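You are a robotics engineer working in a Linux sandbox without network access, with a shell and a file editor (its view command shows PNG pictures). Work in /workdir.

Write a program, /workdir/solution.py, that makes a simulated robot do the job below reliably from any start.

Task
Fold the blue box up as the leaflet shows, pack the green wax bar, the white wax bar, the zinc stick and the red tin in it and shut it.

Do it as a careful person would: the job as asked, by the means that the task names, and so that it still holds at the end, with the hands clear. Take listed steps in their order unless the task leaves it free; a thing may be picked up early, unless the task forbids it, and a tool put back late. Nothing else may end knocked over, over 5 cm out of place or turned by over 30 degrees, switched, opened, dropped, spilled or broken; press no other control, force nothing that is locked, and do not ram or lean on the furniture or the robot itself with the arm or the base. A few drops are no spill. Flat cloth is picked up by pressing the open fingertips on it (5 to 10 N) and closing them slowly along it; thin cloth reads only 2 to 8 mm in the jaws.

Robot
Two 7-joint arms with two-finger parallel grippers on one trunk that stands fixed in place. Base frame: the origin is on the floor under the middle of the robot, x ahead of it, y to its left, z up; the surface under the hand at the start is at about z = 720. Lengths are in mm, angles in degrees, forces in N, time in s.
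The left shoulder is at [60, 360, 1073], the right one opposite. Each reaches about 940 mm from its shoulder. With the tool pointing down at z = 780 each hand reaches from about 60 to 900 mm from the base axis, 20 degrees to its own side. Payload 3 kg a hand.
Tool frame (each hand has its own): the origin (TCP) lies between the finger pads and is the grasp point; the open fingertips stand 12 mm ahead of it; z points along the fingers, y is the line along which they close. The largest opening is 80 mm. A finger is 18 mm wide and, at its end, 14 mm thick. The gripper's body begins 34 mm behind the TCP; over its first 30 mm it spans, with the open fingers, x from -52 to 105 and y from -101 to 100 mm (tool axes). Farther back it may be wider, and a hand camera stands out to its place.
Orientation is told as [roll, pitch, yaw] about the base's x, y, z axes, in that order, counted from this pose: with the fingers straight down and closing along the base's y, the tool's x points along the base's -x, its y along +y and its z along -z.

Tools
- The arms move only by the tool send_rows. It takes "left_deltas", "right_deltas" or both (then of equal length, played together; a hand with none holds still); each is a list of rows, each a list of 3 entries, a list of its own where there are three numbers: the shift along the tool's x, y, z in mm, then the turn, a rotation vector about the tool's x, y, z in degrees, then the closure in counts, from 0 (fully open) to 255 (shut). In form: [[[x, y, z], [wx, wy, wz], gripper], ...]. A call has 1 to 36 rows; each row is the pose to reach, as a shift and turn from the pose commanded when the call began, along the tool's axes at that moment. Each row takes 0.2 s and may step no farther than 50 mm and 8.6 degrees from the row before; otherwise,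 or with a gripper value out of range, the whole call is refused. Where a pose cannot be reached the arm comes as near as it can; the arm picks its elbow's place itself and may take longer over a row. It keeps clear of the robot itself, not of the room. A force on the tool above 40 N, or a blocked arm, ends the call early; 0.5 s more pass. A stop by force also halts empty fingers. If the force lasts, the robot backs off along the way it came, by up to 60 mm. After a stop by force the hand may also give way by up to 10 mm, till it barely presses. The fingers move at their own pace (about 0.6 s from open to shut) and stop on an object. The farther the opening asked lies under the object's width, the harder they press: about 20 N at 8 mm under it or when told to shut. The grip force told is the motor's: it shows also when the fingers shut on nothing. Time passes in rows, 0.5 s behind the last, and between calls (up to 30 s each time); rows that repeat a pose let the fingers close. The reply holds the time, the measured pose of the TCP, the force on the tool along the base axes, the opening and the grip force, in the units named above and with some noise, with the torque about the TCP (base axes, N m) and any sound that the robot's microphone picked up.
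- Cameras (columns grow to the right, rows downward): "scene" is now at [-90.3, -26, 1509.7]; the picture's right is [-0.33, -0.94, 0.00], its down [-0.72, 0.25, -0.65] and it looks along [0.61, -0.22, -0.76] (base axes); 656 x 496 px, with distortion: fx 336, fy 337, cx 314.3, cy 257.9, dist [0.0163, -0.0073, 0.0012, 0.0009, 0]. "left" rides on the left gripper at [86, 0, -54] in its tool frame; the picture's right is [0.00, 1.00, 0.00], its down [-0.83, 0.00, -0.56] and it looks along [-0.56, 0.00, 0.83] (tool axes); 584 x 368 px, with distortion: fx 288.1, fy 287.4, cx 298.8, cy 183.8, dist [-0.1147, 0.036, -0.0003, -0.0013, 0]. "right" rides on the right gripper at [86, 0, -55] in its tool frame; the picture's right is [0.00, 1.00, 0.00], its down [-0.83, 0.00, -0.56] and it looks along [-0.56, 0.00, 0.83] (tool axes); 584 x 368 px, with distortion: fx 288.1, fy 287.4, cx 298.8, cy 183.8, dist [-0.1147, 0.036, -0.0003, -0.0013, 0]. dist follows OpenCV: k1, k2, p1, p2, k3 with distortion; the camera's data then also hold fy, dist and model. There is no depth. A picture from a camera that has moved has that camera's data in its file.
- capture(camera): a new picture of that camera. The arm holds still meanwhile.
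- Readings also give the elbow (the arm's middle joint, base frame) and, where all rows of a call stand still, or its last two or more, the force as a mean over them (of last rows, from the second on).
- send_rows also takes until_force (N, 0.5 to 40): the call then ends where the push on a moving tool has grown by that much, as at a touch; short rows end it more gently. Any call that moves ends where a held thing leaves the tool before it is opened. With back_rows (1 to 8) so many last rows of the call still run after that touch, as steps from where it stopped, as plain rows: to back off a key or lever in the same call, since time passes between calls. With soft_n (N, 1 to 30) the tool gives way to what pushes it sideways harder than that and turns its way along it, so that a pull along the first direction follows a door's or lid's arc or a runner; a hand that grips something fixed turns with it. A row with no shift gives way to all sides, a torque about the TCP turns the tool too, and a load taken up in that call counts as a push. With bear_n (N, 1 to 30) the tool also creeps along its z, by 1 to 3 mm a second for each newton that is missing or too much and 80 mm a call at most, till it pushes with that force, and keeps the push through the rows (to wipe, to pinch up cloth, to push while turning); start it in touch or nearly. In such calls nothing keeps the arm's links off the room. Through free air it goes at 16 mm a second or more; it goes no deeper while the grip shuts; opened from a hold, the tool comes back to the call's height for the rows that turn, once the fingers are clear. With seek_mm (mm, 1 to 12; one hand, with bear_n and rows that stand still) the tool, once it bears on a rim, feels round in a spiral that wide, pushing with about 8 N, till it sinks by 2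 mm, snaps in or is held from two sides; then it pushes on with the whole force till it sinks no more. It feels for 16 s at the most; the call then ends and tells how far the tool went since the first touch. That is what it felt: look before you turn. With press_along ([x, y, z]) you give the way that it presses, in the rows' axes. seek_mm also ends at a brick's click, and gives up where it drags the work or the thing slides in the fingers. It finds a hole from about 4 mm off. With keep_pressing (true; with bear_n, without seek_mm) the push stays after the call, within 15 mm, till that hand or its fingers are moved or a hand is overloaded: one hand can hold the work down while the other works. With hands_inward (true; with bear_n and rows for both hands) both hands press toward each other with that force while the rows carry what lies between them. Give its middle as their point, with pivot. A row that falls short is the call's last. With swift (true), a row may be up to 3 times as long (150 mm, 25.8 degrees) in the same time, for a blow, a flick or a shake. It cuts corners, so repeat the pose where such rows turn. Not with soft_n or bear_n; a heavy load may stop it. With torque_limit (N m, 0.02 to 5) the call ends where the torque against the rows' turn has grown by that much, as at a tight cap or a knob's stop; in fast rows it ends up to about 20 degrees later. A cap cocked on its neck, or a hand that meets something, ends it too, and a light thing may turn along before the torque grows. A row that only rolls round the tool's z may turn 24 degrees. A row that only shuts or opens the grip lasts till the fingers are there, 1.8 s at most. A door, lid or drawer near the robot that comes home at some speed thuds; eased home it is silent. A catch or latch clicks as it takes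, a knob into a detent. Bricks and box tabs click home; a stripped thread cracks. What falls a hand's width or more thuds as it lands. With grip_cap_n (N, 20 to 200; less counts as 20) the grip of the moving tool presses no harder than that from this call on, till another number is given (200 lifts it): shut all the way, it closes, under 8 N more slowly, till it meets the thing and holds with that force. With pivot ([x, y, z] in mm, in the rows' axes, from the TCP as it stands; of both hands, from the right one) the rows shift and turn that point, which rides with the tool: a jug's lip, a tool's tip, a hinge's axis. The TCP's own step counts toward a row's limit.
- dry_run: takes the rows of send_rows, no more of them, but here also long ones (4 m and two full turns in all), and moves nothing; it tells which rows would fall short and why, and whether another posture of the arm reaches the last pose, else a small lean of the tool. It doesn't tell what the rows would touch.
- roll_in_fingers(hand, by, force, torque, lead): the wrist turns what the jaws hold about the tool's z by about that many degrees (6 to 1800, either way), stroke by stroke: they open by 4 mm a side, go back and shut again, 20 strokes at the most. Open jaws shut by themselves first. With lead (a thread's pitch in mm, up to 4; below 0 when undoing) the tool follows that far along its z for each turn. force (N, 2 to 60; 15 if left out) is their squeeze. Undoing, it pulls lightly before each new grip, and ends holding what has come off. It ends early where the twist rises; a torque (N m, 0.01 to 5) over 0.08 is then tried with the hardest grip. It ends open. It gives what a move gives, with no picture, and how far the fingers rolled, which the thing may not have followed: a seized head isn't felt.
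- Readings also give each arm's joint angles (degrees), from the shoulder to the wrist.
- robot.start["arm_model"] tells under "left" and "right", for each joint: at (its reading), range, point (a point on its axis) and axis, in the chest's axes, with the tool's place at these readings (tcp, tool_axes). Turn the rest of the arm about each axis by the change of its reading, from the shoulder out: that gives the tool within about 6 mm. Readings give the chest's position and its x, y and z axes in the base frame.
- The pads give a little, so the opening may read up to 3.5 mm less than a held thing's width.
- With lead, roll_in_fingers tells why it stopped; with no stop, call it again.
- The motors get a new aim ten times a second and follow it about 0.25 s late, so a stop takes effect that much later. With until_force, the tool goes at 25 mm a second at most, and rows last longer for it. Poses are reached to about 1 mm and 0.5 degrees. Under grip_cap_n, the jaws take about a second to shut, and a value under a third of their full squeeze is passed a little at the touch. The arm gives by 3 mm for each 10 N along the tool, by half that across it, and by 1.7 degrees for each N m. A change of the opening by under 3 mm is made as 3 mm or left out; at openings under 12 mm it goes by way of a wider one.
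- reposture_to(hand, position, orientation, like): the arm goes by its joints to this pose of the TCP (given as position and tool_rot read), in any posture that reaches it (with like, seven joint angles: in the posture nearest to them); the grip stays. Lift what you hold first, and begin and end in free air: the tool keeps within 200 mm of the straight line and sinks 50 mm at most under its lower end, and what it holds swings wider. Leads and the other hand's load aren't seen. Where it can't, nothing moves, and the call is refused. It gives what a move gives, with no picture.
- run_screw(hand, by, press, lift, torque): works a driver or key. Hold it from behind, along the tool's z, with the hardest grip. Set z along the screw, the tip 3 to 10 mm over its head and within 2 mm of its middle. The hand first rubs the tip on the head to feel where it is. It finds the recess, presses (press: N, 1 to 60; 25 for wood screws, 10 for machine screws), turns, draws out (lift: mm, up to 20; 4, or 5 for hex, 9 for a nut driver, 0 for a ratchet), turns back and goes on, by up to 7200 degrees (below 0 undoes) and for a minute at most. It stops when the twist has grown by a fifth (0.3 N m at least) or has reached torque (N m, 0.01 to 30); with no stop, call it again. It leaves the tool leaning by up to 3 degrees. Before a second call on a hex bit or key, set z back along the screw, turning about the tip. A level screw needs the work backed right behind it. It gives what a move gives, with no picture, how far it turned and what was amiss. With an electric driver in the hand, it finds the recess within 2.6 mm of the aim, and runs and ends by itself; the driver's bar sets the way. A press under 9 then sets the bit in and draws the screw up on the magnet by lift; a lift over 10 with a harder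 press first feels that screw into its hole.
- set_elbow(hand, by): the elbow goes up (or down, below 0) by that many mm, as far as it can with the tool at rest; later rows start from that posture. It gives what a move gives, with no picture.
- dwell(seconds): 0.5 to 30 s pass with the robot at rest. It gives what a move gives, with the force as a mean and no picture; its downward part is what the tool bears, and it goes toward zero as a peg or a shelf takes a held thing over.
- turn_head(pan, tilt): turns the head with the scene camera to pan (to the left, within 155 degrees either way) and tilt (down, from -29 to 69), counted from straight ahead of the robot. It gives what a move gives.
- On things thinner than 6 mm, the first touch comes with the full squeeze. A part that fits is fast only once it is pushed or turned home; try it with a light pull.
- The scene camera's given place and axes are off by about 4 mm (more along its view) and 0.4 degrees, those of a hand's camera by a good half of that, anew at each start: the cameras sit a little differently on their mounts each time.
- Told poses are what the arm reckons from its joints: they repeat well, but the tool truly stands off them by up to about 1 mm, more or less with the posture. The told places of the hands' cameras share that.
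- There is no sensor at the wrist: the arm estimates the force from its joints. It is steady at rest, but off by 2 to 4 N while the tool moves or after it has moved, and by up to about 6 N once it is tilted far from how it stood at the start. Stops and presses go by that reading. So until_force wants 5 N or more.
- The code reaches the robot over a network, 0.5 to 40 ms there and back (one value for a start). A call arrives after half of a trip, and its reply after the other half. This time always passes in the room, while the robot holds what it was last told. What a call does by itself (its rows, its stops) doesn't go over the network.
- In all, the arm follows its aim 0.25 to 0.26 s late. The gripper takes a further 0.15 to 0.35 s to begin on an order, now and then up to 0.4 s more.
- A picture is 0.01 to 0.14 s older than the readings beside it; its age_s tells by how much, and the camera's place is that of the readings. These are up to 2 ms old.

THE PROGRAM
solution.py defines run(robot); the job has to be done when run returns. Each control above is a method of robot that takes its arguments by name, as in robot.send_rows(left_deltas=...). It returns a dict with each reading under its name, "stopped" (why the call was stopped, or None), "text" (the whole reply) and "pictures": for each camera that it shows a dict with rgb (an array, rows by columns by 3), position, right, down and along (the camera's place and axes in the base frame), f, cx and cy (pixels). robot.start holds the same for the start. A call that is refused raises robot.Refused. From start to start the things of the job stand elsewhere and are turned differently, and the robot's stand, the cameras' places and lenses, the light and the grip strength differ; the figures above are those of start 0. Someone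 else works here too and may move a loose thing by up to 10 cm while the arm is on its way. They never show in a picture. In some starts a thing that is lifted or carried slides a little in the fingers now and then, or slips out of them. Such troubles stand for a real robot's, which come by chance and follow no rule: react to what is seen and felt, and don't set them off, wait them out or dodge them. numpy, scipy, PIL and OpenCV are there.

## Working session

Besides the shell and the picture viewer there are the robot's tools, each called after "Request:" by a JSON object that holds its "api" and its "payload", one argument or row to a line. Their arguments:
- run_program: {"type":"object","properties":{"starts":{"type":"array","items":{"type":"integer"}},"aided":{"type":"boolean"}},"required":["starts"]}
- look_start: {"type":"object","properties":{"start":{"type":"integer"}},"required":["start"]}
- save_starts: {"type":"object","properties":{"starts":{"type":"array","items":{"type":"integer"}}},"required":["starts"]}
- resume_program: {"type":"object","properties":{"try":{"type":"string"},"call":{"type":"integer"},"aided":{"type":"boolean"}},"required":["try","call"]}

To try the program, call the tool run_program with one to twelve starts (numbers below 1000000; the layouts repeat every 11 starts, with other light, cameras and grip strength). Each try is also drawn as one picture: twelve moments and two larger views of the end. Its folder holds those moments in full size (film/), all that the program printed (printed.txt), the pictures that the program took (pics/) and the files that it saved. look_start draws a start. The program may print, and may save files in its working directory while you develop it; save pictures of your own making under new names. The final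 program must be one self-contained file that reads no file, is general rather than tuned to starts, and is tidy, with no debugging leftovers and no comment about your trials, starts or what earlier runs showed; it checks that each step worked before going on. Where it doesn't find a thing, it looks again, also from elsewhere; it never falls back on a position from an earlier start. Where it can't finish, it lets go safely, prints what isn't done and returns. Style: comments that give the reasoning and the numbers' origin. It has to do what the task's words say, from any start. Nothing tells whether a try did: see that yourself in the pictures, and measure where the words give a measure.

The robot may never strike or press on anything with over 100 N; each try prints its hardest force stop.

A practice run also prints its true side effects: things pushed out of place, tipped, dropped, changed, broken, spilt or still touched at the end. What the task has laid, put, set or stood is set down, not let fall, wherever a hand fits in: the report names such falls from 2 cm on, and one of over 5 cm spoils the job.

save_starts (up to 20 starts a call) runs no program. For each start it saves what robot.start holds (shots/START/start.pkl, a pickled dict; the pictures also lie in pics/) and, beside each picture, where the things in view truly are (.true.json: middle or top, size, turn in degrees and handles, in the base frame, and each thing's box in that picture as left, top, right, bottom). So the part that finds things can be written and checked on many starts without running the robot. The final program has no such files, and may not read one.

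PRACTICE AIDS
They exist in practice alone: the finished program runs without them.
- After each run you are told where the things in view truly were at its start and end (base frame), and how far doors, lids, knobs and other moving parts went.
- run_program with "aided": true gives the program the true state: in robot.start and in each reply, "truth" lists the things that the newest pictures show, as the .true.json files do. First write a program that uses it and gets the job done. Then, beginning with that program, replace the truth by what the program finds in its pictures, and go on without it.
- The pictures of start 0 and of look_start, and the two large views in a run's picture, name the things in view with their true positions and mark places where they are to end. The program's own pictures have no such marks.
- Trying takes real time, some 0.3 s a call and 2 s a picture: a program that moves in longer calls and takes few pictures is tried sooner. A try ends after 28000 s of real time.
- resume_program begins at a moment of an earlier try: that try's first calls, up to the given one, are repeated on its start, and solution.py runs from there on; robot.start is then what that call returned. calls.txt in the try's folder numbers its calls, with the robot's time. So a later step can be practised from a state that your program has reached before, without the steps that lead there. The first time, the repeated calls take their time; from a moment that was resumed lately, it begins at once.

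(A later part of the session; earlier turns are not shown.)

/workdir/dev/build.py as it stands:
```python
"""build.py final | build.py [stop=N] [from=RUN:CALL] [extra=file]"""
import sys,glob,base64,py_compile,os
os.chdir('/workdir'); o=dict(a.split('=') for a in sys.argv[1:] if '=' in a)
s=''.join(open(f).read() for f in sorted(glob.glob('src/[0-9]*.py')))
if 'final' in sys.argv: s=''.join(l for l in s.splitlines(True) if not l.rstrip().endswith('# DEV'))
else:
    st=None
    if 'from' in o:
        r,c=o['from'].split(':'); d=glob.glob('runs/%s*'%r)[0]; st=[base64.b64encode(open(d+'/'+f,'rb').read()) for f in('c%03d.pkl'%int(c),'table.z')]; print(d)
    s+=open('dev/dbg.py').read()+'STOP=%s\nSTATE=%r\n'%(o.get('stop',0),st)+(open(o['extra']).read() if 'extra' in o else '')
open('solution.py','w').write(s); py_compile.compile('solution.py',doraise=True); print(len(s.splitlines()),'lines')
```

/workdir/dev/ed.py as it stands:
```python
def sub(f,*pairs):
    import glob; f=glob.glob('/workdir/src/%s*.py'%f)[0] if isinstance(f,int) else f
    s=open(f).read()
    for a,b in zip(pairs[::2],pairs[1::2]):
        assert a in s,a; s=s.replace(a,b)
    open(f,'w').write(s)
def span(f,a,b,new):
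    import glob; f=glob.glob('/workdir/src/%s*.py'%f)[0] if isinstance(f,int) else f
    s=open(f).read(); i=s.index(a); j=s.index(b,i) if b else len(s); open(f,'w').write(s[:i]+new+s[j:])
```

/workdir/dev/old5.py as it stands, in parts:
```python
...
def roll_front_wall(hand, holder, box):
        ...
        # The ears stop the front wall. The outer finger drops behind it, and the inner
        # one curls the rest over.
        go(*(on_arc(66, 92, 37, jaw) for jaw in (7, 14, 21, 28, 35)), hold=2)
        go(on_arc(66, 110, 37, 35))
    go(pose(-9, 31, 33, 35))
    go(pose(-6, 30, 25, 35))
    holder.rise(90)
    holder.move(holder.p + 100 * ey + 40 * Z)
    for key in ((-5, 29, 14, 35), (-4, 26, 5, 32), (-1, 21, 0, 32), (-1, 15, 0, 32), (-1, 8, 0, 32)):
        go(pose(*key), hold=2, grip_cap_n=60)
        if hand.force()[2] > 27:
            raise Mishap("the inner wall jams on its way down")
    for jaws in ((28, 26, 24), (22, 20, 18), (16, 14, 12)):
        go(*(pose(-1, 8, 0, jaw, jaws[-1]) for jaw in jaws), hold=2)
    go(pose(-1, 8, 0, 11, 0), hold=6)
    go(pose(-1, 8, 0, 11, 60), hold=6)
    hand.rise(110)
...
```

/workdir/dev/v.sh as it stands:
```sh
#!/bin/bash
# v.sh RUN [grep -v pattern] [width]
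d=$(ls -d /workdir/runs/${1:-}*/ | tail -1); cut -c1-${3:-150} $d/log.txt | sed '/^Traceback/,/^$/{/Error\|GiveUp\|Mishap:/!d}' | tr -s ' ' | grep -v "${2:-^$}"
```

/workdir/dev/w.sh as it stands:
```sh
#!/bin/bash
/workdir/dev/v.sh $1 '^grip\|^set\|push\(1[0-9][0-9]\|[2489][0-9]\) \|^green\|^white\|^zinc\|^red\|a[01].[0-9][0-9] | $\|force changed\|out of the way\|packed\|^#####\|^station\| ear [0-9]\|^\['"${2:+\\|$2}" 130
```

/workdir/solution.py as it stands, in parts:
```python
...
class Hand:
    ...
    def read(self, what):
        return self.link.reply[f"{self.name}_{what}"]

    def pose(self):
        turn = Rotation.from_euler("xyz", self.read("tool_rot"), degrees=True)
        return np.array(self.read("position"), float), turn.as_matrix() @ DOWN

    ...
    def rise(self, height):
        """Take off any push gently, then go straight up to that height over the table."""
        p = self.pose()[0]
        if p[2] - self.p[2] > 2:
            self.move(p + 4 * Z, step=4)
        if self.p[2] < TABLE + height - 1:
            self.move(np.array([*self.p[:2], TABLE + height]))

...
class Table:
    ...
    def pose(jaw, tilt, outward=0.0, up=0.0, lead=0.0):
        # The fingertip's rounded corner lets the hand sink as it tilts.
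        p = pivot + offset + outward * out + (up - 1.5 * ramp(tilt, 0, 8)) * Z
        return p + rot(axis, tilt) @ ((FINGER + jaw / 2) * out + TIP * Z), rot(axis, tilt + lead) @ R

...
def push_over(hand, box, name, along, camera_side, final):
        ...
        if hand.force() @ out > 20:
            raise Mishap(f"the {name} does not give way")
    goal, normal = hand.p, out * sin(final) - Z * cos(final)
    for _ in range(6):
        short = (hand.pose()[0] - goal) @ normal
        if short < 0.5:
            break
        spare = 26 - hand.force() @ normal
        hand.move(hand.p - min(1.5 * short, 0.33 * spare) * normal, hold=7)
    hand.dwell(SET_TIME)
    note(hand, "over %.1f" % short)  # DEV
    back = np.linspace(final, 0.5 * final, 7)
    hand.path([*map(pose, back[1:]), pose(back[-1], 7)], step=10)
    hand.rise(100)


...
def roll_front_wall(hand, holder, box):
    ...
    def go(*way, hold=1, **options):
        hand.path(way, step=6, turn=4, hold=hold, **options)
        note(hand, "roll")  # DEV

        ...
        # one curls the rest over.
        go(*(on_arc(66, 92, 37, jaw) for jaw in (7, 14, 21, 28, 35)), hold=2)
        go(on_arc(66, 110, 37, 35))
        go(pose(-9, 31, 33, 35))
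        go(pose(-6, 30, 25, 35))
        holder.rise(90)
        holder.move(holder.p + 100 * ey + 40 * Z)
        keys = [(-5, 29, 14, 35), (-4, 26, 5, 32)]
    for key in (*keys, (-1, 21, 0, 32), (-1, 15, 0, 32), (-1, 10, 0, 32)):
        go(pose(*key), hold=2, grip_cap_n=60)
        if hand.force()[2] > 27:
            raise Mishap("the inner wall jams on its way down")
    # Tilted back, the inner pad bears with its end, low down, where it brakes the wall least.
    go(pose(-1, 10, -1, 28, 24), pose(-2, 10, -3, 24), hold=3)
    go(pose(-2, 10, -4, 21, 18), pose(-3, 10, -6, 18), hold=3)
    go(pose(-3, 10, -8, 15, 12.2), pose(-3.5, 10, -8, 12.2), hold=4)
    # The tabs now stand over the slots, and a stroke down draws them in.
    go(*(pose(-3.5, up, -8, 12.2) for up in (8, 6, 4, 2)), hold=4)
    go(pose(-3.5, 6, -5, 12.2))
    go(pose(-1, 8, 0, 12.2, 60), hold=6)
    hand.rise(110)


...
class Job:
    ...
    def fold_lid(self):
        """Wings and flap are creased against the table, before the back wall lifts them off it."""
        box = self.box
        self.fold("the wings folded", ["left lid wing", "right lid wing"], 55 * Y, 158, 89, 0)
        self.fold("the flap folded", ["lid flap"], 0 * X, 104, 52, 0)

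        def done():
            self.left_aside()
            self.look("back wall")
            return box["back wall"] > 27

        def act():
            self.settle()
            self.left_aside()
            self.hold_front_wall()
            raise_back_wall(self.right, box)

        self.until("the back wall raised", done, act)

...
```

```bash
cd /workdir && dev/w.sh 081
```

```text
look 76 a0.92 BEl-4 BEr-3 | [682 -387 61]
== the sides upright t139
== the box to where both arms reach it t139
 towed 83 r 0 -65 17 F -5 5 9 w76 [546 -209 -169]
 bite 96 r -94 45 14 F -2 -0 24 w72 
 lifted 1 100 r -85 44 28 F -5 -0 24 w67 [544 -209 -168] Sl41
look 108 a0.88 Sl13 | [542 -209 -168] Sl20
 bite 115 r 92 44 14 F 3 2 25 w70 [545 -209 -168]
 lifted 1 119 r 83 45 27 F 6 -2 24 w66 Sr38
look 127 a0.87 Sl17 Sr17 | [543 -209 -168] Sr18
 push74 139 r -120 45 42 F -8 -1 5 w0 Sl67
 over -0.2 146 r -76 45 26 F -7 -2 10 w0 Sl158 FEl-62 BEl-62
 push74 152 r 116 44 36 F 4 -5 -2 w0 [547 -207 -167] Sr66
 over -0.2 157 r 77 44 29 F 7 -4 12 w0 Sr147 FEr-26 BEr-26
look 167 a0.96 Sl94 Sr87 FEl-35 FEr-12 BEl-30 BEr-12 | [545 -207 -167] Sr87 FEr-11 BEl-29 BEr-11
== the front ears folded in t334
look 206 a0.98 FEl88 FEr88 | Sl92 Sr87 FEl88 FEr87
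== the front wall rolled over and locked t411
 bite 216 l -0 -112 14 F 1 -6 27 w73 [546 -210 -167]
 lifted 1 220 l -1 -104 28 F 0 -3 24 w67 T19 I20
 ! 221 row 4 (left): the held thing left the tool
look 229 a0.96 I19 | [542 -206 -167]
== the front wall rolled over and locked t458
 roll 239 l 1 -165 15 F 1 -0 -1 w0 T6 I7
 roll 240 l 0 -164 15 F 2 -4 0 w0 
 roll 241 l -0 -157 34 F 1 -7 1 w0 F8 T17 I17
 roll 242 l -1 -134 57 F 1 -6 1 w0 F29 T25 I21
 roll 243 l -1 -85 71 F 0 -2 4 w0 F64 T40
 roll 244 l -1 -99 61 F -1 -1 6 w35 F67
 roll 245 l -0 -79 56 F 0 -1 5 w35 FEr89 F84
 roll 246 l -0 -71 55 F 1 -4 5 w35 F91 T42 I18
 roll 247 l -0 -65 52 F 2 -4 4 w34 FEl94 FEr94 T61
 roll 251 l -1 -60 50 F 0 -1 6 w35 [544 -209 -167] FEl90 T75
 roll 252 l -1 -57 44 F 1 0 5 w32 Sr90 T95
 roll 253 l -1 -53 39 F 0 -1 7 w32 FEr91 T98 I24
 roll 254 l -1 -52 32 F 0 1 6 w32 I35
 roll 255 l -0 -53 27 F 1 1 4 w32 I40
 roll 256 l -1 -57 25 F 0 2 3 w26 [544 -206 -167] I52
 roll 257 l -0 -61 25 F 0 2 2 w24 [543 -204 -167] I57
 roll 258 l -1 -64 25 F 2 2 3 w25 [543 -201 -167]
 roll 259 l -1 -64 25 F 5 -6 18 w25 
 roll 260 l -1 -64 25 F 1 1 9 w24 T96 I59
 roll 261 l -0 -64 22 F 1 1 0 w60 [542 -198 -167] Sr87 FEr87 F59 T65 I34
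look 267 a0.79 F52 T52 I55 | [543 -202 -167] F52 T56
== the front wall rolled over and locked t519
 roll 278 l 0 -58 57 F 2 -5 0 w50 FEr90 F90
 roll 279 l 0 -59 50 F 0 -2 -2 w36 
 roll 280 l 0 -56 47 F 1 -1 -1 w36 T67
 roll 281 l 0 -55 42 F 0 -2 1 w32 T77 I39
 roll 282 l 1 -54 37 F 0 -1 1 w32 T86 I42
 roll 283 l 1 -54 30 F 2 -0 0 w32 T91 I45
 roll 284 l 0 -54 25 F 1 -1 1 w32 Sr90 T94 I48
 ! 285 row 5 (left): the held thing left the tool
 roll 286 l -1 -57 24 F 2 1 1 w25 [545 -204 -167] F88 I64
 roll 287 l 1 -60 24 F 1 5 -0 w23 T90 I71
 roll 288 l -0 -64 23 F 2 3 2 w16 [544 -202 -167] T72 I100
 roll 289 l -0 -64 22 F 3 -2 13 w16 F91
 roll 290 l -0 -64 22 F 1 3 3 w15 
 roll 291 l -0 -64 21 F 1 1 -3 w59 FEr87 F52 T56 I57
look 299 a1.00 | Sr87
== the front wall rolled over and locked t571
 roll 309 l -0 -58 57 F 1 -5 1 w50 FEr90 F90
 roll 310 l 0 -59 50 F 3 -3 0 w35 
 roll 311 l 0 -56 47 F 1 -4 1 w36 
 roll 312 l -0 -55 42 F 0 -2 3 w32 T60 I59
 roll 313 l -0 -54 36 F 1 -2 1 w32 T67 I64
 roll 314 l -0 -54 30 F 1 -1 1 w32 T70 I68
 roll 315 l 0 -55 24 F 2 -2 0 w32 
 roll 316 l 0 -59 24 F 0 -1 -1 w23 T77 I81
 roll 317 l 0 -62 24 F 1 2 -1 w20 T80 I86
 ! 318 row 4 (left): the held thing left the tool
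 roll 319 l -0 -65 22 F 1 -1 -2 w13 I99
 ! 320 heard: click, click
 roll 320 l -0 -63 18 F 2 -2 4 w13 [545 -204 -167]
 roll 321 l 0 -65 19 F 1 1 -2 w12 
 roll 322 l 0 -63 22 F 0 1 -1 w60 
look 330 a1.00 F87 T85 I96 | 
== the front wall rolled over and locked t621
 wall top 338 l -0 -67 54 F 0 -1 24 w80 T88 I91
== the back ears folded in t644
 wall top 351 l -0 -68 57 F 1 -3 23 w80 
look 378 a0.98 BEl96 BEr94 | BEl94 BEr92
look 380 a0.97 Wl-3 | 
== the wings folded t717
 bite 388 r -80 163 14 F -3 -1 25 w74 
 lifted 1 392 r -74 163 25 F -2 0 26 w69 Wl41
look 400 a0.97 Wl14 Wr-3 | [542 -204 -167]
 bite 407 r 79 163 14 F 6 0 28 w71 [544 -204 -167] Wl21
 lifted 1 411 r 73 163 24 F 6 2 23 w67 Wr36
look 419 a0.95 Wr10 | [541 -204 -167]
 push74 432 r -112 164 34 F -7 1 1 w0 Wl65
 over -1.3 437 r -79 163 22 F -1 -2 3 w0 Wl162
 push74 443 r 112 165 30 F 11 7 3 w0 [544 -203 -166] Wr47
 over -1.4 448 r 76 163 23 F -3 -0 6 w0 Wr151
look 458 a0.96 Wl99 Wr91 | Wl97
== the flap folded t880
 bite 467 r -1 228 14 F 1 2 28 w73 [543 -200 -166] Wr89
 lifted 1 471 r -1 221 25 F -1 6 26 w68 fl40
look 479 a0.98 fl23 | [540 -199 -166]
 push70 492 r 0 264 34 F 3 10 7 w0 fl62
 over -2.9 496 r -0 243 31 F 0 6 2 w0 fl117
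look 506 a0.96 fl68 | 
== the back wall raised t968
 wall top 514 l -1 -68 57 F 1 -2 23 w80 
 raised 521 r 87 69 141 F 2 1 1 w3 L6 fl68
look 530 a0.94 B36 | B37 L0
look 549 a0.95 | [542 -200 -166]
== the wax bars pushed apart t1091
== the lid shut t1181
 shut49 639 r -22 225 97 F 1 -1 -1 w80 
 shut78 640 r -22 159 131 F 1 0 -2 w80 L6
 shut106 641 r -22 93 126 F 1 -0 4 w80 B91 L16
 shut135 642 r -21 59 89 F -0 1 3 w80 L45
 shut164 643 r -22 45 52 F -0 -1 3 w80 L73
 tuck 646 l 22 -69 54 F 1 -6 -1 w80 fl99
 171 647 r -22 40 48 F 3 3 2 w80 L82
 180 650 r -22 36 42 F 2 -1 3 w80 B88 L93 fl87
 end 652 r -22 99 157 F 2 -3 -0 w80 [542 -198 -165]
look 659 a0.81 B88 L90 | 
```

```bash
cd /workdir && cp solution.py dev/sol_081.py
python3 - <<'EOF'
exec(open('dev/ed.py').read())
span(5, "    # Tilted back, the inner pad", "    hand.rise(110)", '''    # The tabs slide along the floor. They would jam there if the inner pad did not rise a little.
    go(pose(-1, 10, 1, 28, 24), pose(-1, 10, 2, 24), hold=3)
    go(pose(-1, 10.5, 4, 21, 17), pose(-1, 11, 6, 17), hold=3)
    go(pose(-1, 11, 5, 13, 10), pose(-1, 11, 4, 10), hold=4)
    # They now stand over the slots, and tilting the hand back rubs them down into these.
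    go(pose(-1.5, 10, 0, 10), pose(-2.5, 8, -4, 10), pose(-3.5, 6, -9, 10), hold=5)
    go(pose(-3.5, 9, -7, 10))
    go(pose(-2, 9, -3, 10, 60), hold=6)
''')
sub(5, "(-1, 15, 0, 32), (-1, 10, 0, 32))", "(-1, 15, 0, 32), (-1, 8, 0, 32))", "min(1.5 * short,", "min(1.15 * short,")
sub(6, "0 * X, 104, 52, 0)", "0 * X, 102, 50, 0)")
EOF
python3 dev/build.py from=081:229 stop=4
```

```text
runs/081_start0
1621 lines
```

Request:
{"api": "resume_program", "payload": {
  "try": "081_start0",
  "call": 229,
  "aided": true
}}

```text
start 0: the program ran to its end; ended at 600 s after 87 calls; force stops 0; side effects: none; picture: runs/082_start0/film.png
truly, at the start (base frame, mm): blue box middle [682.0, -387.0, 721.0], turned 61.0 degrees; green wax bar middle [535.0, -80.0, 732.0], turned 129.0 degrees; blue box inside top [680.0, -386.0, 723.0], turned 61.0 degrees; white wax bar middle [445.0, -22.0, 732.0], turned 76.0 degrees; zinc stick middle [496.0, -570.0, 733.0], turned -40.0 degrees; red tin middle [574.0, -564.0, 731.0], turned 84.0 degrees; blue box left lid wing middle [480.0, -393.0, 721.0], turned to 0.0 degrees (shut 90.0, open 0.0); blue box left back ear middle [551.0, -443.0, 721.0], turned to 0.0 degrees (shut 90.0, open 0.0); leaflet middle [893.0, -3.0, 853.0], turned -72.0 degrees; blue box left side middle [629.0, -485.0, 721.0], turned to 0.0 degrees (shut 90.0, open 0.0); blue box lid middle [531.0, -305.0, 721.0], turned to 0.0 degrees (shut 90.0, open 0.0); blue box right lid wing middle [577.0, -215.0, 721.0], turned to 0.0 degrees (shut 90.0, open 0.0); blue box lid flap middle [461.0, -267.0, 721.0], turned to 0.0 degrees (shut 90.0, open 0.0); blue box back wall middle [604.0, -345.0, 721.0], turned to -0.0 degrees (shut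 90.0, open 0.0); blue box right back ear middle [658.0, -248.0, 721.0], turned to 0.0 degrees (shut 90.0, open 0.0); blue box left front ear middle [708.0, -528.0, 721.0], turned to 0.0 degrees (shut 90.0, open 0.0)
truly, at the end (base frame, mm): blue box middle [544.0, -203.0, 722.0], turned -167.0 degrees; green wax bar middle [581.0, 29.0, 732.0], turned 161.0 degrees; blue box inside top [544.0, -205.0, 723.0], turned -167.0 degrees; white wax bar middle [690.0, 13.0, 732.0], turned 65.0 degrees; zinc stick middle [519.0, 120.0, 733.0], turned 32.0 degrees; red tin middle [438.0, -15.0, 731.0], turned 147.0 degrees; blue box left side middle [633.0, -183.0, 741.0], turned to 91.2 degrees (shut 90.0, open 0.0); blue box left back ear middle [662.0, -263.0, 741.0], turned to -28.6 degrees (shut 90.0, open 0.0); blue box wall top middle [529.0, -139.0, 761.0], turned to 89.3 degrees (shut 90.0, open 0.0); blue box back wall middle [564.0, -290.0, 722.0], turned to -0.0 degrees (shut 90.0, open 0.0); blue box inner wall middle [530.0, -142.0, 741.0], turned to 89.7 degrees (shut 90.0, open 0.0); blue box front wall middle [528.0, -135.0, 741.0], turned to 89.2 degrees (shut 90.0, open 0.0); blue box right side middle [454.0, -224.0, 741.0], turned to 89.0 degrees (shut 90.0, open 0.0); blue box right back ear middle [470.0, -310.0, 741.0], turned to -10.8 degrees (shut 90.0, open 0.0); blue box right front ear middle [463.0, -154.0, 741.0], turned to 89.5 degrees (shut 90.0, open 0.0); blue box lid middle [583.0, -371.0, 722.0], turned to 0.0 degrees (shut 90.0, open 0.0)
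truly, parts that move: blue box left lid wing turns from 90 (shut) to 0 (open) degrees: 0 at the start, 0 to 0.1 on the way, 0.1 at the end; blue box left back ear turns from 90 (shut) to 0 (open) degrees: 0 at the start, -62.5 to 0 on the way, -28.6 at the end; blue box left side turns from 90 (shut) to 0 (open) degrees: 0 at the start, 0 to 157.8 on the way, 91.2 at the end; blue box lid turns from 90 (shut) to 0 (open) degrees: 0 at the start, 0 to 1 on the way, 0 at the end; blue box right lid wing turns from 90 (shut) to 0 (open) degrees: 0 at the start, 0 to 0.1 on the way, 0.1 at the end; blue box lid flap turns from 90 (shut) to 0 (open) degrees: 0 at the start, 0 to 0 on the way, 0 at the end; blue box back wall turns from 90 (shut) to 0 (open) degrees: -0 at the start, -0.3 to 1.1 on the way, -0 at the end; blue box right back ear turns from 90 (shut) to 0 (open) degrees: 0 at the start, -26.4 to 0 on the way, -10.8 at the end
Stopped: dev stop. Not done: fold the back ears in; fold the wings, the flap and the back wall; pack the four things; shut the lid.
```

```bash
cd /workdir && dev/w.sh 082 'w3[1-6]\|w0 \|w50'
```

```text
look 231 a0.96 Sl93 Sr88 FEl88 FEr88 I19 BEl-30 BEr-12 | [542 -206 -167] Sl92 Sr87 FEl88 FEr87 BEl-29 BEr-11
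== the front wall rolled over and locked t459
 ! 259 row 5 (left): the held thing left the tool
 roll 260 l -0 -59 25 F -0 -1 3 w25 F88 I54
 roll 261 l 0 -63 25 F -1 0 1 w20 [542 -205 -167] T92 I67
 roll 262 l 0 -65 26 F -0 1 3 w19 [542 -202 -167]
 roll 263 l -0 -63 26 F 2 -2 15 w22 FEl93 FEr93 F91 T85 I74
 roll 264 l -0 -66 26 F 1 -0 10 w16 T72 I98
 roll 265 l -0 -66 22 F 2 1 -0 w60 Sr87 FEl89 FEr87 F52 T56 I51
look 271 a1.00 F52 T52 I55 | 
== the front wall rolled over and locked t525
 roll 280 l -1 -58 57 F -1 -5 1 w51 FEr90 F91
 ! 287 row 5 (left): the held thing left the tool
 roll 288 l 0 -58 24 F -2 1 -2 w24 I83
 ! 289 row 3 (left): the held thing left the tool
 roll 290 l 0 -62 25 F -0 1 -1 w16 T77 I91
 roll 291 l -0 -66 25 F -0 1 -1 w15 [544 -201 -167]
 ! 292 heard: click, click
 roll 292 l -0 -65 21 F -2 1 3 w12 [544 -204 -167] T80 I100
 roll 293 l 0 -66 22 F -1 1 -1 w12 
 roll 294 l 0 -65 22 F -1 -0 -2 w60 
look 302 a1.00 F88 T85 I96 | 
== the front wall rolled over and locked t576
 wall top 311 l -0 -68 54 F 0 -2 26 w80 F91 T89 I90
 if len(steps)<=STOP: raise GiveUp('dev stop')
<run_path>.GiveUp: dev stop
```

```bash
cd /workdir && ls && wc -l src/* && cat src/1_head* src/2_arm*
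```

```text
__pycache__
dev
pics
runs
shots
solution.py
src
start0
   75 src/1_head.py
  154 src/2_arm.py
  322 src/3_vision.py
  155 src/4_plan.py
  307 src/5_fold.py
  537 src/6_job.py
 1550 total
"""Fold the blue mailer box, pack four things in it and shut it.

The leaflet's way: sides up, front ears in, front wall up and rolled over until
its tabs sit in the floor's slots, back ears in, back wall up, wings and flap
folded, lid shut with wings and flap inside.

A crease keeps only about 0.6 of the angle it was bent to, so a panel that has
to stand by itself is bent to some 150 degrees. The flap is left springy on
purpose: wedged against the front wall, it is what holds the lid shut.

Units are mm, degrees, N and s. Box frame: origin on the table under the middle
of the floor, y toward the lid, z up.
"""
import re
from contextlib import suppress

import cv2
import numpy as np
from scipy.ndimage import distance_transform_edt, label, map_coordinates
from scipy.optimize import minimize
from scipy.spatial import KDTree
from scipy.spatial.transform import Rotation

TABLE = 720.0
X, Y, Z = np.eye(3)
SHOULDER = {"left": np.array([60.0, 360.0]), "right": np.array([60.0, -360.0])}
TIP, FINGER = 12.0, 14.0  # a fingertip's lead over the TCP, and its thickness
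DOWN = np.diag([-1.0, 1.0, -1.0])  # the tool's axes at roll = pitch = yaw = 0
CAMERA = np.array([86.0, 0.0, -55.0])  # the hand camera, in the tool frame
GIVE = np.array([0.3, 0.3, 0.42])  # how far an arm and the card under it yield, mm per N
SET_TIME = 7.0  # a held crease takes its set with a time constant of about 3 s


class Mishap(Exception):
    """A step went wrong in a way that a new look and another go may mend."""


class GiveUp(Exception):
    """The job cannot be finished."""


def sin(angle):
    return np.sin(np.radians(angle))


def cos(angle):
    return np.cos(np.radians(angle))


def bearing(v):
    return np.degrees(np.arctan2(v[1], v[0]))


def wrap(angle):
    return (angle + 180) % 360 - 180


def norm(v):
    return np.linalg.norm(v, axis=-1)


def rot(axis, angle):
    return cv2.Rodrigues(np.radians(angle) * np.asarray(axis, float))[0]


def upright(camera_side):
    """Tool axes with the fingers straight down and the hand camera on that side."""
    return np.stack([camera_side, np.cross(-Z, camera_side), -Z], axis=1)


def leaning(camera_side, angle):
    """As upright, with the wrist leaning toward the camera's side by that angle."""
    return upright(camera_side) @ rot(Y, -angle)


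# ---------------------------------------------------------------- the arms

class Link:
    """The robot, its newest readings and its two hands."""

    def __init__(self, robot):
        self.robot, self.reply = robot, robot.start
        self.left, self.right = Hand(self, "left"), Hand(self, "right")


class Hand:
    """One arm, driven by poses in the base frame: (p, R, jaw) is its command."""

    def __init__(self, link, name):
        self.link, self.robot, self.name = link, link.robot, name
        self.side = 1 if name == "right" else -1
        self.p, self.R = self.pose()
        self.jaw = self.read("gripper_width")
        self.zero = np.zeros(3)

    def read(self, what):
        return self.link.reply[f"{self.name}_{what}"]

    def pose(self):
        turn = Rotation.from_euler("xyz", self.read("tool_rot"), degrees=True)
        return np.array(self.read("position"), float), turn.as_matrix() @ DOWN

    def point(self, in_tool):
        """Where a point of the tool is measured to be."""
        p, R = self.pose()
        return p + R @ in_tool

    def tare(self):
        self.zero = np.array(self.read("contact_force"), float)

    def force(self):
        return self.read("contact_force") - self.zero

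    def path(self, way, step=40.0, turn=8.0, hold=0, holding=False, **options):
        """Go through poses (p, R, jaw); R and jaw may be None or left out.

        Card that gives way between the jaws also reads as a held thing leaving
        the tool, so that stop counts as a mishap only when holding is set.
        """
        poses = [(self.p, self.R, self.jaw)]
        for goal in way:
            p0, R0, _ = last = poses[-1]
            p, R, jaw = (old if new is None else new
                         for new, old in zip((*goal, None, None), last))
            swing = Rotation.from_matrix(R0.T @ R).as_rotvec(degrees=True)
            count = int(max(1, np.ceil(norm(p - p0) / step), np.ceil(norm(swing) / turn)))
            poses += [(p0 + (p - p0) * k, R0 @ rot(swing, k), jaw)
                      for k in np.arange(1, count + 1) / count]
        poses = poses[1:] + poses[-1:] * hold
        while poses:
            batch = poses[:36]
            rows = [[(self.R.T @ (p - self.p)).tolist(),
                     Rotation.from_matrix(self.R.T @ R).as_rotvec(degrees=True).tolist(),
                     int(round(np.clip(255 * (1 - jaw / 80), 0, 255)))] for p, R, jaw in batch]
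            reply = self.robot.send_rows(**{self.name + "_deltas": rows}, **options)
            self.link.reply = reply
            self.p, self.R, self.jaw = batch[-1]
            played = len(batch)
            if reply["stopped"] or "out of reach" in reply["text"]:
                self.p, self.R = self.pose()
                why = reply["stopped"] or f"a pose is out of the {self.name} arm's reach"
                row = re.search(r"row (\d+).*held thing", why)
                if holding or not row:
                    self.jaw = self.jaw if holding else self.read("gripper_width")
                    raise Mishap(why)
                played = max(1, int(row.group(1)) - 1)
            poses = poses[played:]

    def move(self, p, R=None, jaw=None, **options):
        self.path([(p, R, jaw)], **options)

    def set_jaw(self, jaw, **options):
        """Open or shut on the spot; the first row lasts until the fingers are there."""
        self.move(None, None, jaw, hold=2, **options)
        return self.read("gripper_width")

    def dwell(self, seconds):
        self.link.reply = self.robot.dwell(seconds=seconds)

    def press(self, force):
        """Settle on a push straight down, with no sideways load left."""
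        for trial in range(4):
            lack = force * Z - self.force()
            if trial and abs(lack[2]) < 2.5 and norm(lack[:2]) < 3.5:
                break
            self.move(self.p - GIVE * lack, step=4, hold=2)

    def hold_down(self, point, camera_side, lean, jaw, force=24.0, height=110.0):
        """Pin the card to the table with the fingertips, the wrist leaning out of the way."""
        R, corner = leaning(camera_side, lean), np.array([9 * np.sign(lean), 0, TIP])
        p = point - R @ corner
        self.fly(p + 70 * Z, R, jaw, height)
        self.move(p + 8 * Z, hold=2)
        self.tare()
        self.move(p - 2 * Z, step=3, hold=2)
        self.press(force)
        if abs(self.point(corner)[2] - point[2]) > 6:
            raise Mishap(f"the {self.name} hand found no hold on the box")

    def lower_to(self, p):
        """Go down to p, or until the load touches; tell how far short of p that was."""
        try:
            self.move(p, step=5, hold=1, holding=True, until_force=7)
        except Mishap as mishap:
            if "force on the tool changed" not in str(mishap):
                raise
        return self.pose()[0][2] - p[2]

    def rise(self, height):
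        """Take off any push gently, then go straight up to that height over the table."""
        p = self.pose()[0]
        if p[2] - self.p[2] > 2:
            self.move(p + 4 * Z, step=4)
        if self.p[2] < TABLE + height - 1:
            self.move(np.array([*self.p[:2], TABLE + height]))

    def twist(self, p, R):
        """How far that pose turns the last joint from the middle of its +-164 degrees.

        The hand is mounted 45 degrees off that middle.
        """
        Q = R @ DOWN
        yaw = bearing([Q[0, 0] + Q[1, 1], Q[1, 0] - Q[0, 1]])
        return wrap(yaw - bearing(p[:2] - SHOULDER[self.name]) - 45 * self.side)

    def fly(self, p, R, jaw=None, height=110.0):
        """Travel at that height to the spot over p, and leave the descent to the caller.

        The posture asked for swings the elbow outward, so the two wrists can
        work close together.
        """
        self.rise(min(height, 130))
        if jaw is not None and abs(jaw - self.read("gripper_width")) > 1.5:
            self.move(None, None, jaw, grip_cap_n=200)
        top = np.array([*p[:2], max(p[2], TABLE + height)])
        swing = self.side * bearing(p[:2] - SHOULDER[self.name])
        like = [swing - 35, 25, 35, 120, -21, 35, -45 - self.side * self.twist(p, R)]
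        angles = Rotation.from_matrix(R @ DOWN).as_euler("xyz", degrees=True)
        try:
            self.link.reply = self.robot.reposture_to(
                hand=self.name, position=top.tolist(), orientation=angles.tolist(), like=like)
        except self.robot.Refused:  # close to the shoulder, rows reach where this does not
            self.move(top, R)
        self.p, self.R = top, R
        if self.link.reply["stopped"]:
            self.p, self.R = self.pose()
            raise Mishap(self.link.reply["stopped"])
```

```bash
cd /workdir && cat src/5_fold*
```

```text
# ---------------------------------------------------------------- bending the card

def start_fold(hand, box, name, along, camera_side, extra=0.0):
    """Bend a flat panel to 40 degrees, so that it rests at about 20 and a finger gets under it.

    The inner finger pins the neighbouring panel to the table. The outer finger's pad
    bites the free edge, and the hand rocks about the inner fingertip. The jaws get a
    single order and follow like a spring; a second one would jolt the wedged edge.
    Tells whether the edge stayed on the pad.
    """
    panel, press = PANELS[name], 26  # with less, the 20 N bite drags the inner finger
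    out, width = box.axes @ panel.out, panel.width + extra
    axis, R = np.cross(out, Z), upright(camera_side)
    pivot = box.at(*(panel.hinge + along)[:2], CARD) + (panel.width - 75 - FINGER) * out
    offset = np.zeros(3)  # the command's lead over the true pose: it makes the forces

    def pose(jaw, tilt, outward=0.0, up=0.0, lead=0.0):
        # The fingertip's rounded corner lets the hand sink as it tilts.
        p = pivot + offset + outward * out + (up - 1.5 * ramp(tilt, 0, 8)) * Z
        return p + rot(axis, tilt) @ ((FINGER + jaw / 2) * out + TIP * Z), rot(axis, tilt + lead) @ R

    def correction(down, inward=0.0):
        return GIVE * (hand.force() - down * Z - inward * out)

    # The outer fingertip comes down beside the edge and skims up to it, 1.2 mm over the table.
    skim = (75 + FINGER) * sin(3) + 1.2 - CARD
    hand.fly(*pose(75, -3, 7), 75)
    hand.move(*pose(75, -3, 7, skim + 5), hold=3)
    hand.tare()
    way = [pose(75, -3, 7, skim), pose(75, -3, -2, skim), pose(75, -1.6, -2, -1.5)]
    offset -= 2 * out + 6 * Z
    hand.path([*way, pose(75, -0.6)], step=2.5, turn=0.7, hold=2)
    for _ in range(3):
        offset += correction(press + 2)
        hand.move(*pose(75, -0.6), step=3, hold=2)
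        if norm(correction(press + 2)) < 1.2:
            break
    if hand.point(TIP * Z)[2] > TABLE + CARD + 4:
        raise Mishap("the fingers did not come down on flat card")
    hand.move(*pose(74, -0.6), 63, hold=1, grip_cap_n=20)
    note(hand, "bite")  # DEV
    offset += 0.6 * correction(press, 3)
    to_crease = hand.read("gripper_width") + 1.2 + FINGER - width  # the pad gives 1.2
    for angles in np.array_split(np.linspace(2, 40, 18), 3):
        way = []
        for angle in angles:
            # The pad's end rolls from the cut edge's middle to its lower corner.
            edge = np.array([to_crease + width * cos(angle) + CARD / 2 * sin(angle),
                             width * sin(angle) - CARD / 2 * (cos(angle) + ramp(angle, 17, 0))])
            jaw, tilt = norm(edge) - FINGER, bearing(edge)
            # The wrist yields by some 2 degrees to the off-centre push.
            way.append(pose(jaw, tilt, lead=1 + 1.3 * ramp(angle, 0, 15)))
        hand.path(way, hold=2)
        offset += 0.8 * correction(press - 1, 3)
    hand.dwell(5.5)
    held = hand.read("gripper_force") > 2.5
    note(hand, "lifted %d" % held)  # DEV
    # Jaws that move under the full press jolt the arm; with none, they shoot the blank away.
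    offset[2] *= 0.4
    hand.move(*pose(jaw, tilt, lead=1.5), step=3, hold=1)
    hand.move(*pose(jaw + 2, tilt, lead=1.5), hand.read("gripper_width") + 3, hold=2)
    offset[2] = 0
    hand.path([pose(jaw + 2, tilt, up=2), pose(jaw + 2, tilt, 8, 5)], step=4)
    hand.rise(100)
    return held


def push_over(hand, box, name, along, camera_side, final):
    """Sweep a started panel over to that angle with the back of the shut fingers.

    The other hand holds the blank. It takes about 5 N, and up to 18 N for a side
    wall whose ears come down on their neighbours.
    """
    panel = PANELS[name]
    out, width, hinge = box.axes @ panel.out, panel.width, box.at(*panel.hinge + along)
    # Leaning out eases the start; under the flap it would lift the lid instead.
    leans = [3, 3, 3, 0] if name == "lid flap" else [9, 13, 13, 0]

    def pose(angle, gap=0):
        lean = np.interp(angle, [15, 35, 60, 84], leans)
        if angle <= 80:  # the finger's back bears on the panel's edge
            outward = width * cos(angle) - 1 - 2 * ramp(angle, 80, 60)  # the arm gives
            up = max(lean / 2 - 0.5, width * sin(angle) - min(12, angle / 4))
        else:  # its corner bears on the panel's face
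            lever = width - np.interp(angle, [95, 130], [13, 8])
            outward = lever * cos(angle) + 0.5 * sin(angle)
            up = lever * sin(angle) - CARD / 2 * cos(angle)
        turn = rot(np.cross(Z, out), lean)
        corner = hinge + (outward + gap) * out + up * Z
        return corner + turn @ (FINGER * out + TIP * Z), turn @ upright(camera_side)

    start = 65 if box[name] > 70 else 15
    p, R = pose(start, 9)
    hand.move(np.array([*p[:2], TABLE + 100]), R)
    hand.move(p, hold=1)
    hand.tare()
    for part in np.array_split(np.linspace(start, final, int((final - start) / 6)), 5):
        hand.path([pose(angle) for angle in part], step=5, hold=1)
        note(hand, "push%.0f" % part[-1])  # DEV
        if hand.force() @ out > 20:
            raise Mishap(f"the {name} does not give way")
    goal, normal = hand.p, out * sin(final) - Z * cos(final)
    for _ in range(6):
        short = (hand.pose()[0] - goal) @ normal
        if short < 0.5:
            break
        spare = 26 - hand.force() @ normal
        hand.move(hand.p - min(1.15 * short, 0.33 * spare) * normal, hold=7)
    hand.dwell(SET_TIME)
    note(hand, "over %.1f" % short)  # DEV
    back = np.linspace(final, 0.5 * final, 7)
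    hand.path([*map(pose, back[1:]), pose(back[-1], 7)], step=10)
    hand.rise(100)


def fold_ear(hand, box, side, end):
    """Swing an ear in about its upright crease with shut fingers; the blank is held."""
    ex, ey, _ = box.axes.T
    across, along = -SIDES[side] * ex, ey if end == "front" else -ey
    foot = box.at(0, 0, CARD / 2) - HALF_X * across - 66.5 * along
    # The wrist leans outward where the arm's reach allows, so that only the fingertip touches.
    lean = np.interp(norm(foot[:2] - SHOULDER[hand.name]), [345, 380, 750, 785], [2, 10, 10, 2])

    def pose(angle, gap=0):
        # A low push spares the side wall at first; a high one later keeps the ear's
        # tip from dipping into the floor's slot.
        height = np.interp(angle, [20, 55, 95, 130], [16, 22, 29, 26])
        turn = rot(np.cross(across, Z), lean * ramp(angle, 130, 70))
        # The finger's corners that can meet the ear: it widens from 15 mm above its end.
        flare = FINGER + 0.65 * max(0, 23 - height)
        corners = np.array([turn @ (x * across + (up - TIP) * Z) + half * along
                            for x in (-9, 9)
                            for half, up in ((FINGER, 0), (FINGER, 15), (flare, 38 - height))])
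        corners += (height + TIP - CARD / 2) * Z
        give = np.interp(angle, [0, 30, 90, 140], [6, 2, 6, 10])  # the side wall's own lean
        inward = across * cos(give) + Z * sin(give)
        ear = -cos(angle) * along + sin(angle) * inward
        normal = -sin(angle) * along - cos(angle) * inward
        contact = np.average(corners, axis=0, weights=np.exp(-corners @ normal / 2))
        wanted = [35 - contact @ ear, CARD / 2 + gap - min(corners @ normal), 0]
        p = foot + np.linalg.solve([ear, normal, Z], wanted) + (height + TIP - CARD / 2) * Z
        return p, turn @ upright(ex)

    hand.fly(*pose(-35, 7), 0)
    hand.move(*pose(-35, 7))
    for angles in (range(-30, 46, 15), range(60, 101, 10), np.linspace(110, 153, 4)):
        hand.path([pose(angle) for angle in angles], step=8, hold=1)
    hand.dwell(SET_TIME)
    note(hand, "ear")  # DEV
    hand.path([pose(angle) for angle in range(138, 60, -15)], step=10)
    hand.rise(70)
    if end == "front":
        # A crease sticks within some 3 degrees. A slanting tap on the ear's top pulls the
        # side wall upright, so that the ear lies low enough for the wall to roll over it.
        base = foot - 8 * along + (TIP - CARD / 2) * Z
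        hand.move(base + 17 * across + 58 * Z, upright(ex))
        hand.path([(base + x * across + z * Z,) for x, z in ((17, 48), (22, 43), (30, 37))],
                  step=6, hold=1)
        hand.move(base + 26 * across + 44 * Z)
    hand.rise(100)


def roll_front_wall(hand, holder, box):
    """Raise the front wall and roll the inner wall over the ears until its tabs sit home.

    Poses are told by the outer finger's pad end: how far it lies inside and above the
    front crease, with the hand's tilt and the jaw.
    """
    ex, ey, _ = box.axes.T

    def pose(inside, up, tilt, jaw, order=None):
        turn = rot(ex, tilt)
        p = box.at(0, inside - HALF_Y, up + CARD / 2) + turn @ (TIP * Z + jaw / 2 * ey)
        return p, turn @ upright(ex), jaw if order is None else order

    def on_arc(radius, angle, tilt, jaw=0, shift=0.0):
        """The same, told by where the inner finger's back corner lies about the crease."""
        return pose(shift - radius * cos(angle) - (jaw + FINGER) * cos(tilt),
                    radius * sin(angle) - (jaw + FINGER) * sin(tilt), tilt, jaw)

    def go(*way, hold=1, **options):
        hand.path(way, step=6, turn=4, hold=hold, **options)
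        note(hand, "roll")  # DEV

    # A wall that has sprung back from an earlier roll is already curled.
    curled = box["inner wall"] > 42
    holder.hold_down(box.at(0, 135 if curled else 45, CARD), ey, 16, 50)
    first = pose(-42, 24, 30, 50) if curled else on_arc(92, 1.6, 4)
    hand.fly(*first)
    hand.move(*first, hold=1)
    hand.tare()
    if curled:
        go(pose(-22, 28, 37, 50), pose(0, 30, 37, 50))
        go(pose(0, 30, 33, 42), pose(0, 30, 25, 35), hold=2)
        keys = [(0, 29, 14, 35), (0, 26, 5, 32)]
    else:
        # The edge holds on the finger's back only if it is pressed with about 7 N.
        shift = 0.0
        for _ in range(4):
            go(on_arc(81, 1.8, 4, shift=shift), hold=2)
            push = -hand.force() @ ey
            if 4 < push < 11:
                break
            shift += 0.33 * (7 - push)
        go(*(on_arc(*k, shift=shift) for k in ((79.5, 6, 11), (78, 12, 19), (75, 22, 28))))
        go(on_arc(72, 35, 35), on_arc(70, 50, 37))
        go(on_arc(68, 65, 37), on_arc(67, 80, 37), on_arc(66, 92, 37))
        # The ears stop the front wall. The outer finger drops behind it, and the inner
        # one curls the rest over.
        go(*(on_arc(66, 92, 37, jaw) for jaw in (7, 14, 21, 28, 35)), hold=2)
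        go(on_arc(66, 110, 37, 35))
        go(pose(-9, 31, 33, 35))
        go(pose(-6, 30, 25, 35))
        holder.rise(90)
        holder.move(holder.p + 100 * ey + 40 * Z)
        keys = [(-5, 29, 14, 35), (-4, 26, 5, 32)]
    for key in (*keys, (-1, 21, 0, 32), (-1, 15, 0, 32), (-1, 8, 0, 32)):
        go(pose(*key), hold=2, grip_cap_n=60)
        if hand.force()[2] > 27:
            raise Mishap("the inner wall jams on its way down")
    # The tabs slide along the floor. They would jam there if the inner pad did not rise a little.
    go(pose(-1, 10, 1, 28, 24), pose(-1, 10, 2, 24), hold=3)
    go(pose(-1, 10.5, 4, 21, 17), pose(-1, 11, 6, 17), hold=3)
    go(pose(-1, 11, 5, 13, 10), pose(-1, 11, 4, 10), hold=4)
    # They now stand over the slots, and tilting the hand back rubs them down into these.
    go(pose(-1.5, 10, 0, 10), pose(-2.5, 8, -4, 10), pose(-3.5, 6, -9, 10), hold=5)
    go(pose(-3.5, 9, -7, 10))
    go(pose(-2, 9, -3, 10, 60), hold=6)
    hand.rise(110)


def raise_back_wall(hand, box):
    """Swing the lid and the back wall up by the near wing; the tray is held."""
    ex, ey, _ = box.axes.T
    grip = leaning(-ey, -42)  # halves the swing between leaning back and leaning forward

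    def pose(wall, lid, back=0, jaw=None):
        turn = rot(ex, wall + lid)
        crease = box.at(0, HALF_Y, CARD / 2) + WALL * rot(ex, wall) @ ey
        return crease + turn @ (87 * ex + 98 * ey + 22 * Z - back * grip[:, 2]), turn @ grip, jaw

    now = box["back wall"], box["lid"]
    hand.fly(*pose(*now, 30, 24))
    hand.move(*pose(*now, 30))
    hand.move(*pose(*now), step=10)
    hand.move(*pose(*now, 0, 0), hold=5, grip_cap_n=30)
    way = [(wall, 0) for wall in range(int(now[0]) + 6, 43, 6)]
    way += [(50, -3), (58, -6), (66, -9), (74, -11), (82, -12), (90, -12)]
    hand.path([pose(*key) for key in way], step=20, hold=1)
    hand.dwell(SET_TIME)
    note(hand, "raised")  # DEV
    hand.path([pose(80, -9), pose(70, -5), pose(60, -2), pose(52, 0)], step=20, hold=1)
    hand.move(*pose(52, 0, 0, 24), hold=4)
    hand.move(*pose(52, 0, 80))


def shut_lid(hand, helper, box):
    """Push the lid over while the helper backs the front wall and then tucks the flap in."""
    ex, ey, _ = box.axes.T

    def helping(y, z, lean):
        R = leaning(-ey, lean)
        return box.at(22, y, z) - R @ [-9, 0, TIP], R, 80

    def pushing(slope, behind=False):
        """The open hand with the lid at that slope: 0 is flat open, 180 shut."""
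        lid = max(7 * ramp(slope, 37, 77), slope - 90)
        tilt = np.interp(slope, [164, 180], [30, 16])
        turn, ahead = rot(ex, slope), rot(ex, -tilt) @ -ey
        edge = (box.at(-22, HALF_Y, CARD / 2) + WALL * rot(ex, slope - lid) @ ey
                + turn @ (LID * ey - CARD / 2 * Z))
        if behind:  # the rear finger backs the back wall against the helper's push
            tip = edge - (LID + (80 * cos(tilt) - 2) / cos(slope)) * turn @ ey
        elif slope > 180 - tilt:  # the front fingertip presses on the lid
            tip = edge - 60 * turn @ ey
        else:  # the front finger's back pushes the lid
            overlap = np.interp(slope, [60, 100, 150], [14, 18, 46])
            tip = edge - overlap * rot(ex, max(slope, 90 - tilt)) @ ey - FINGER * ahead
        R = rot(ex, -tilt) @ upright(ex)
        return tip - 40 * ahead - TIP * R[:, 2], R, 80

    helper.fly(*helping(-86, 37, 36))
    helper.move(*helping(-86, 37, 36))
    helper.move(*helping(-70, 37, 36), step=5)
    # The lid may have sagged to 28 degrees; the hand comes down well behind that.
    p, R, jaw = pushing(28)
    hand.fly(p + 25 * ey, R, jaw, height=290)
    hand.move(p + 25 * ey)
    for part in np.array_split(np.linspace(28, 163.5, 20), 5):
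        hand.path([pushing(slope) for slope in part], step=15, hold=1, until_force=15)
        note(hand, "shut%.0f" % part[-1])  # DEV
    hand.move(*pushing(163.5, behind=True), step=3, hold=1)
    # The flap's tip now hangs just over the front wall.
    helper.path([helping(-88, 40, 36), helping(-84, 49, 15), helping(-76, 49, 15)], step=8)
    helper.path([helping(-70, 47.5, 15), helping(-63, 45, 15), helping(-56, 44.5, 15)],
                step=2, hold=2)
    note(helper, "tuck")  # DEV
    hand.path([pushing(slope, behind=True) for slope in (165, 167, 169, 171)], step=3, hold=2)
    note(hand, "171")  # DEV
    helper.path([helping(-80, 46, 15), helping(-110, 50, 30)], step=8)
    hand.path([pushing(slope, behind=True) for slope in (174, 177, 180.5)], step=3, hold=2)
    hand.dwell(SET_TIME + 2)
    note(hand, "180")  # DEV
    hand.move(hand.p + 15 * Z + 3 * ey, step=3)
    hand.move(hand.p + 100 * Z + 60 * ey, step=15)
```

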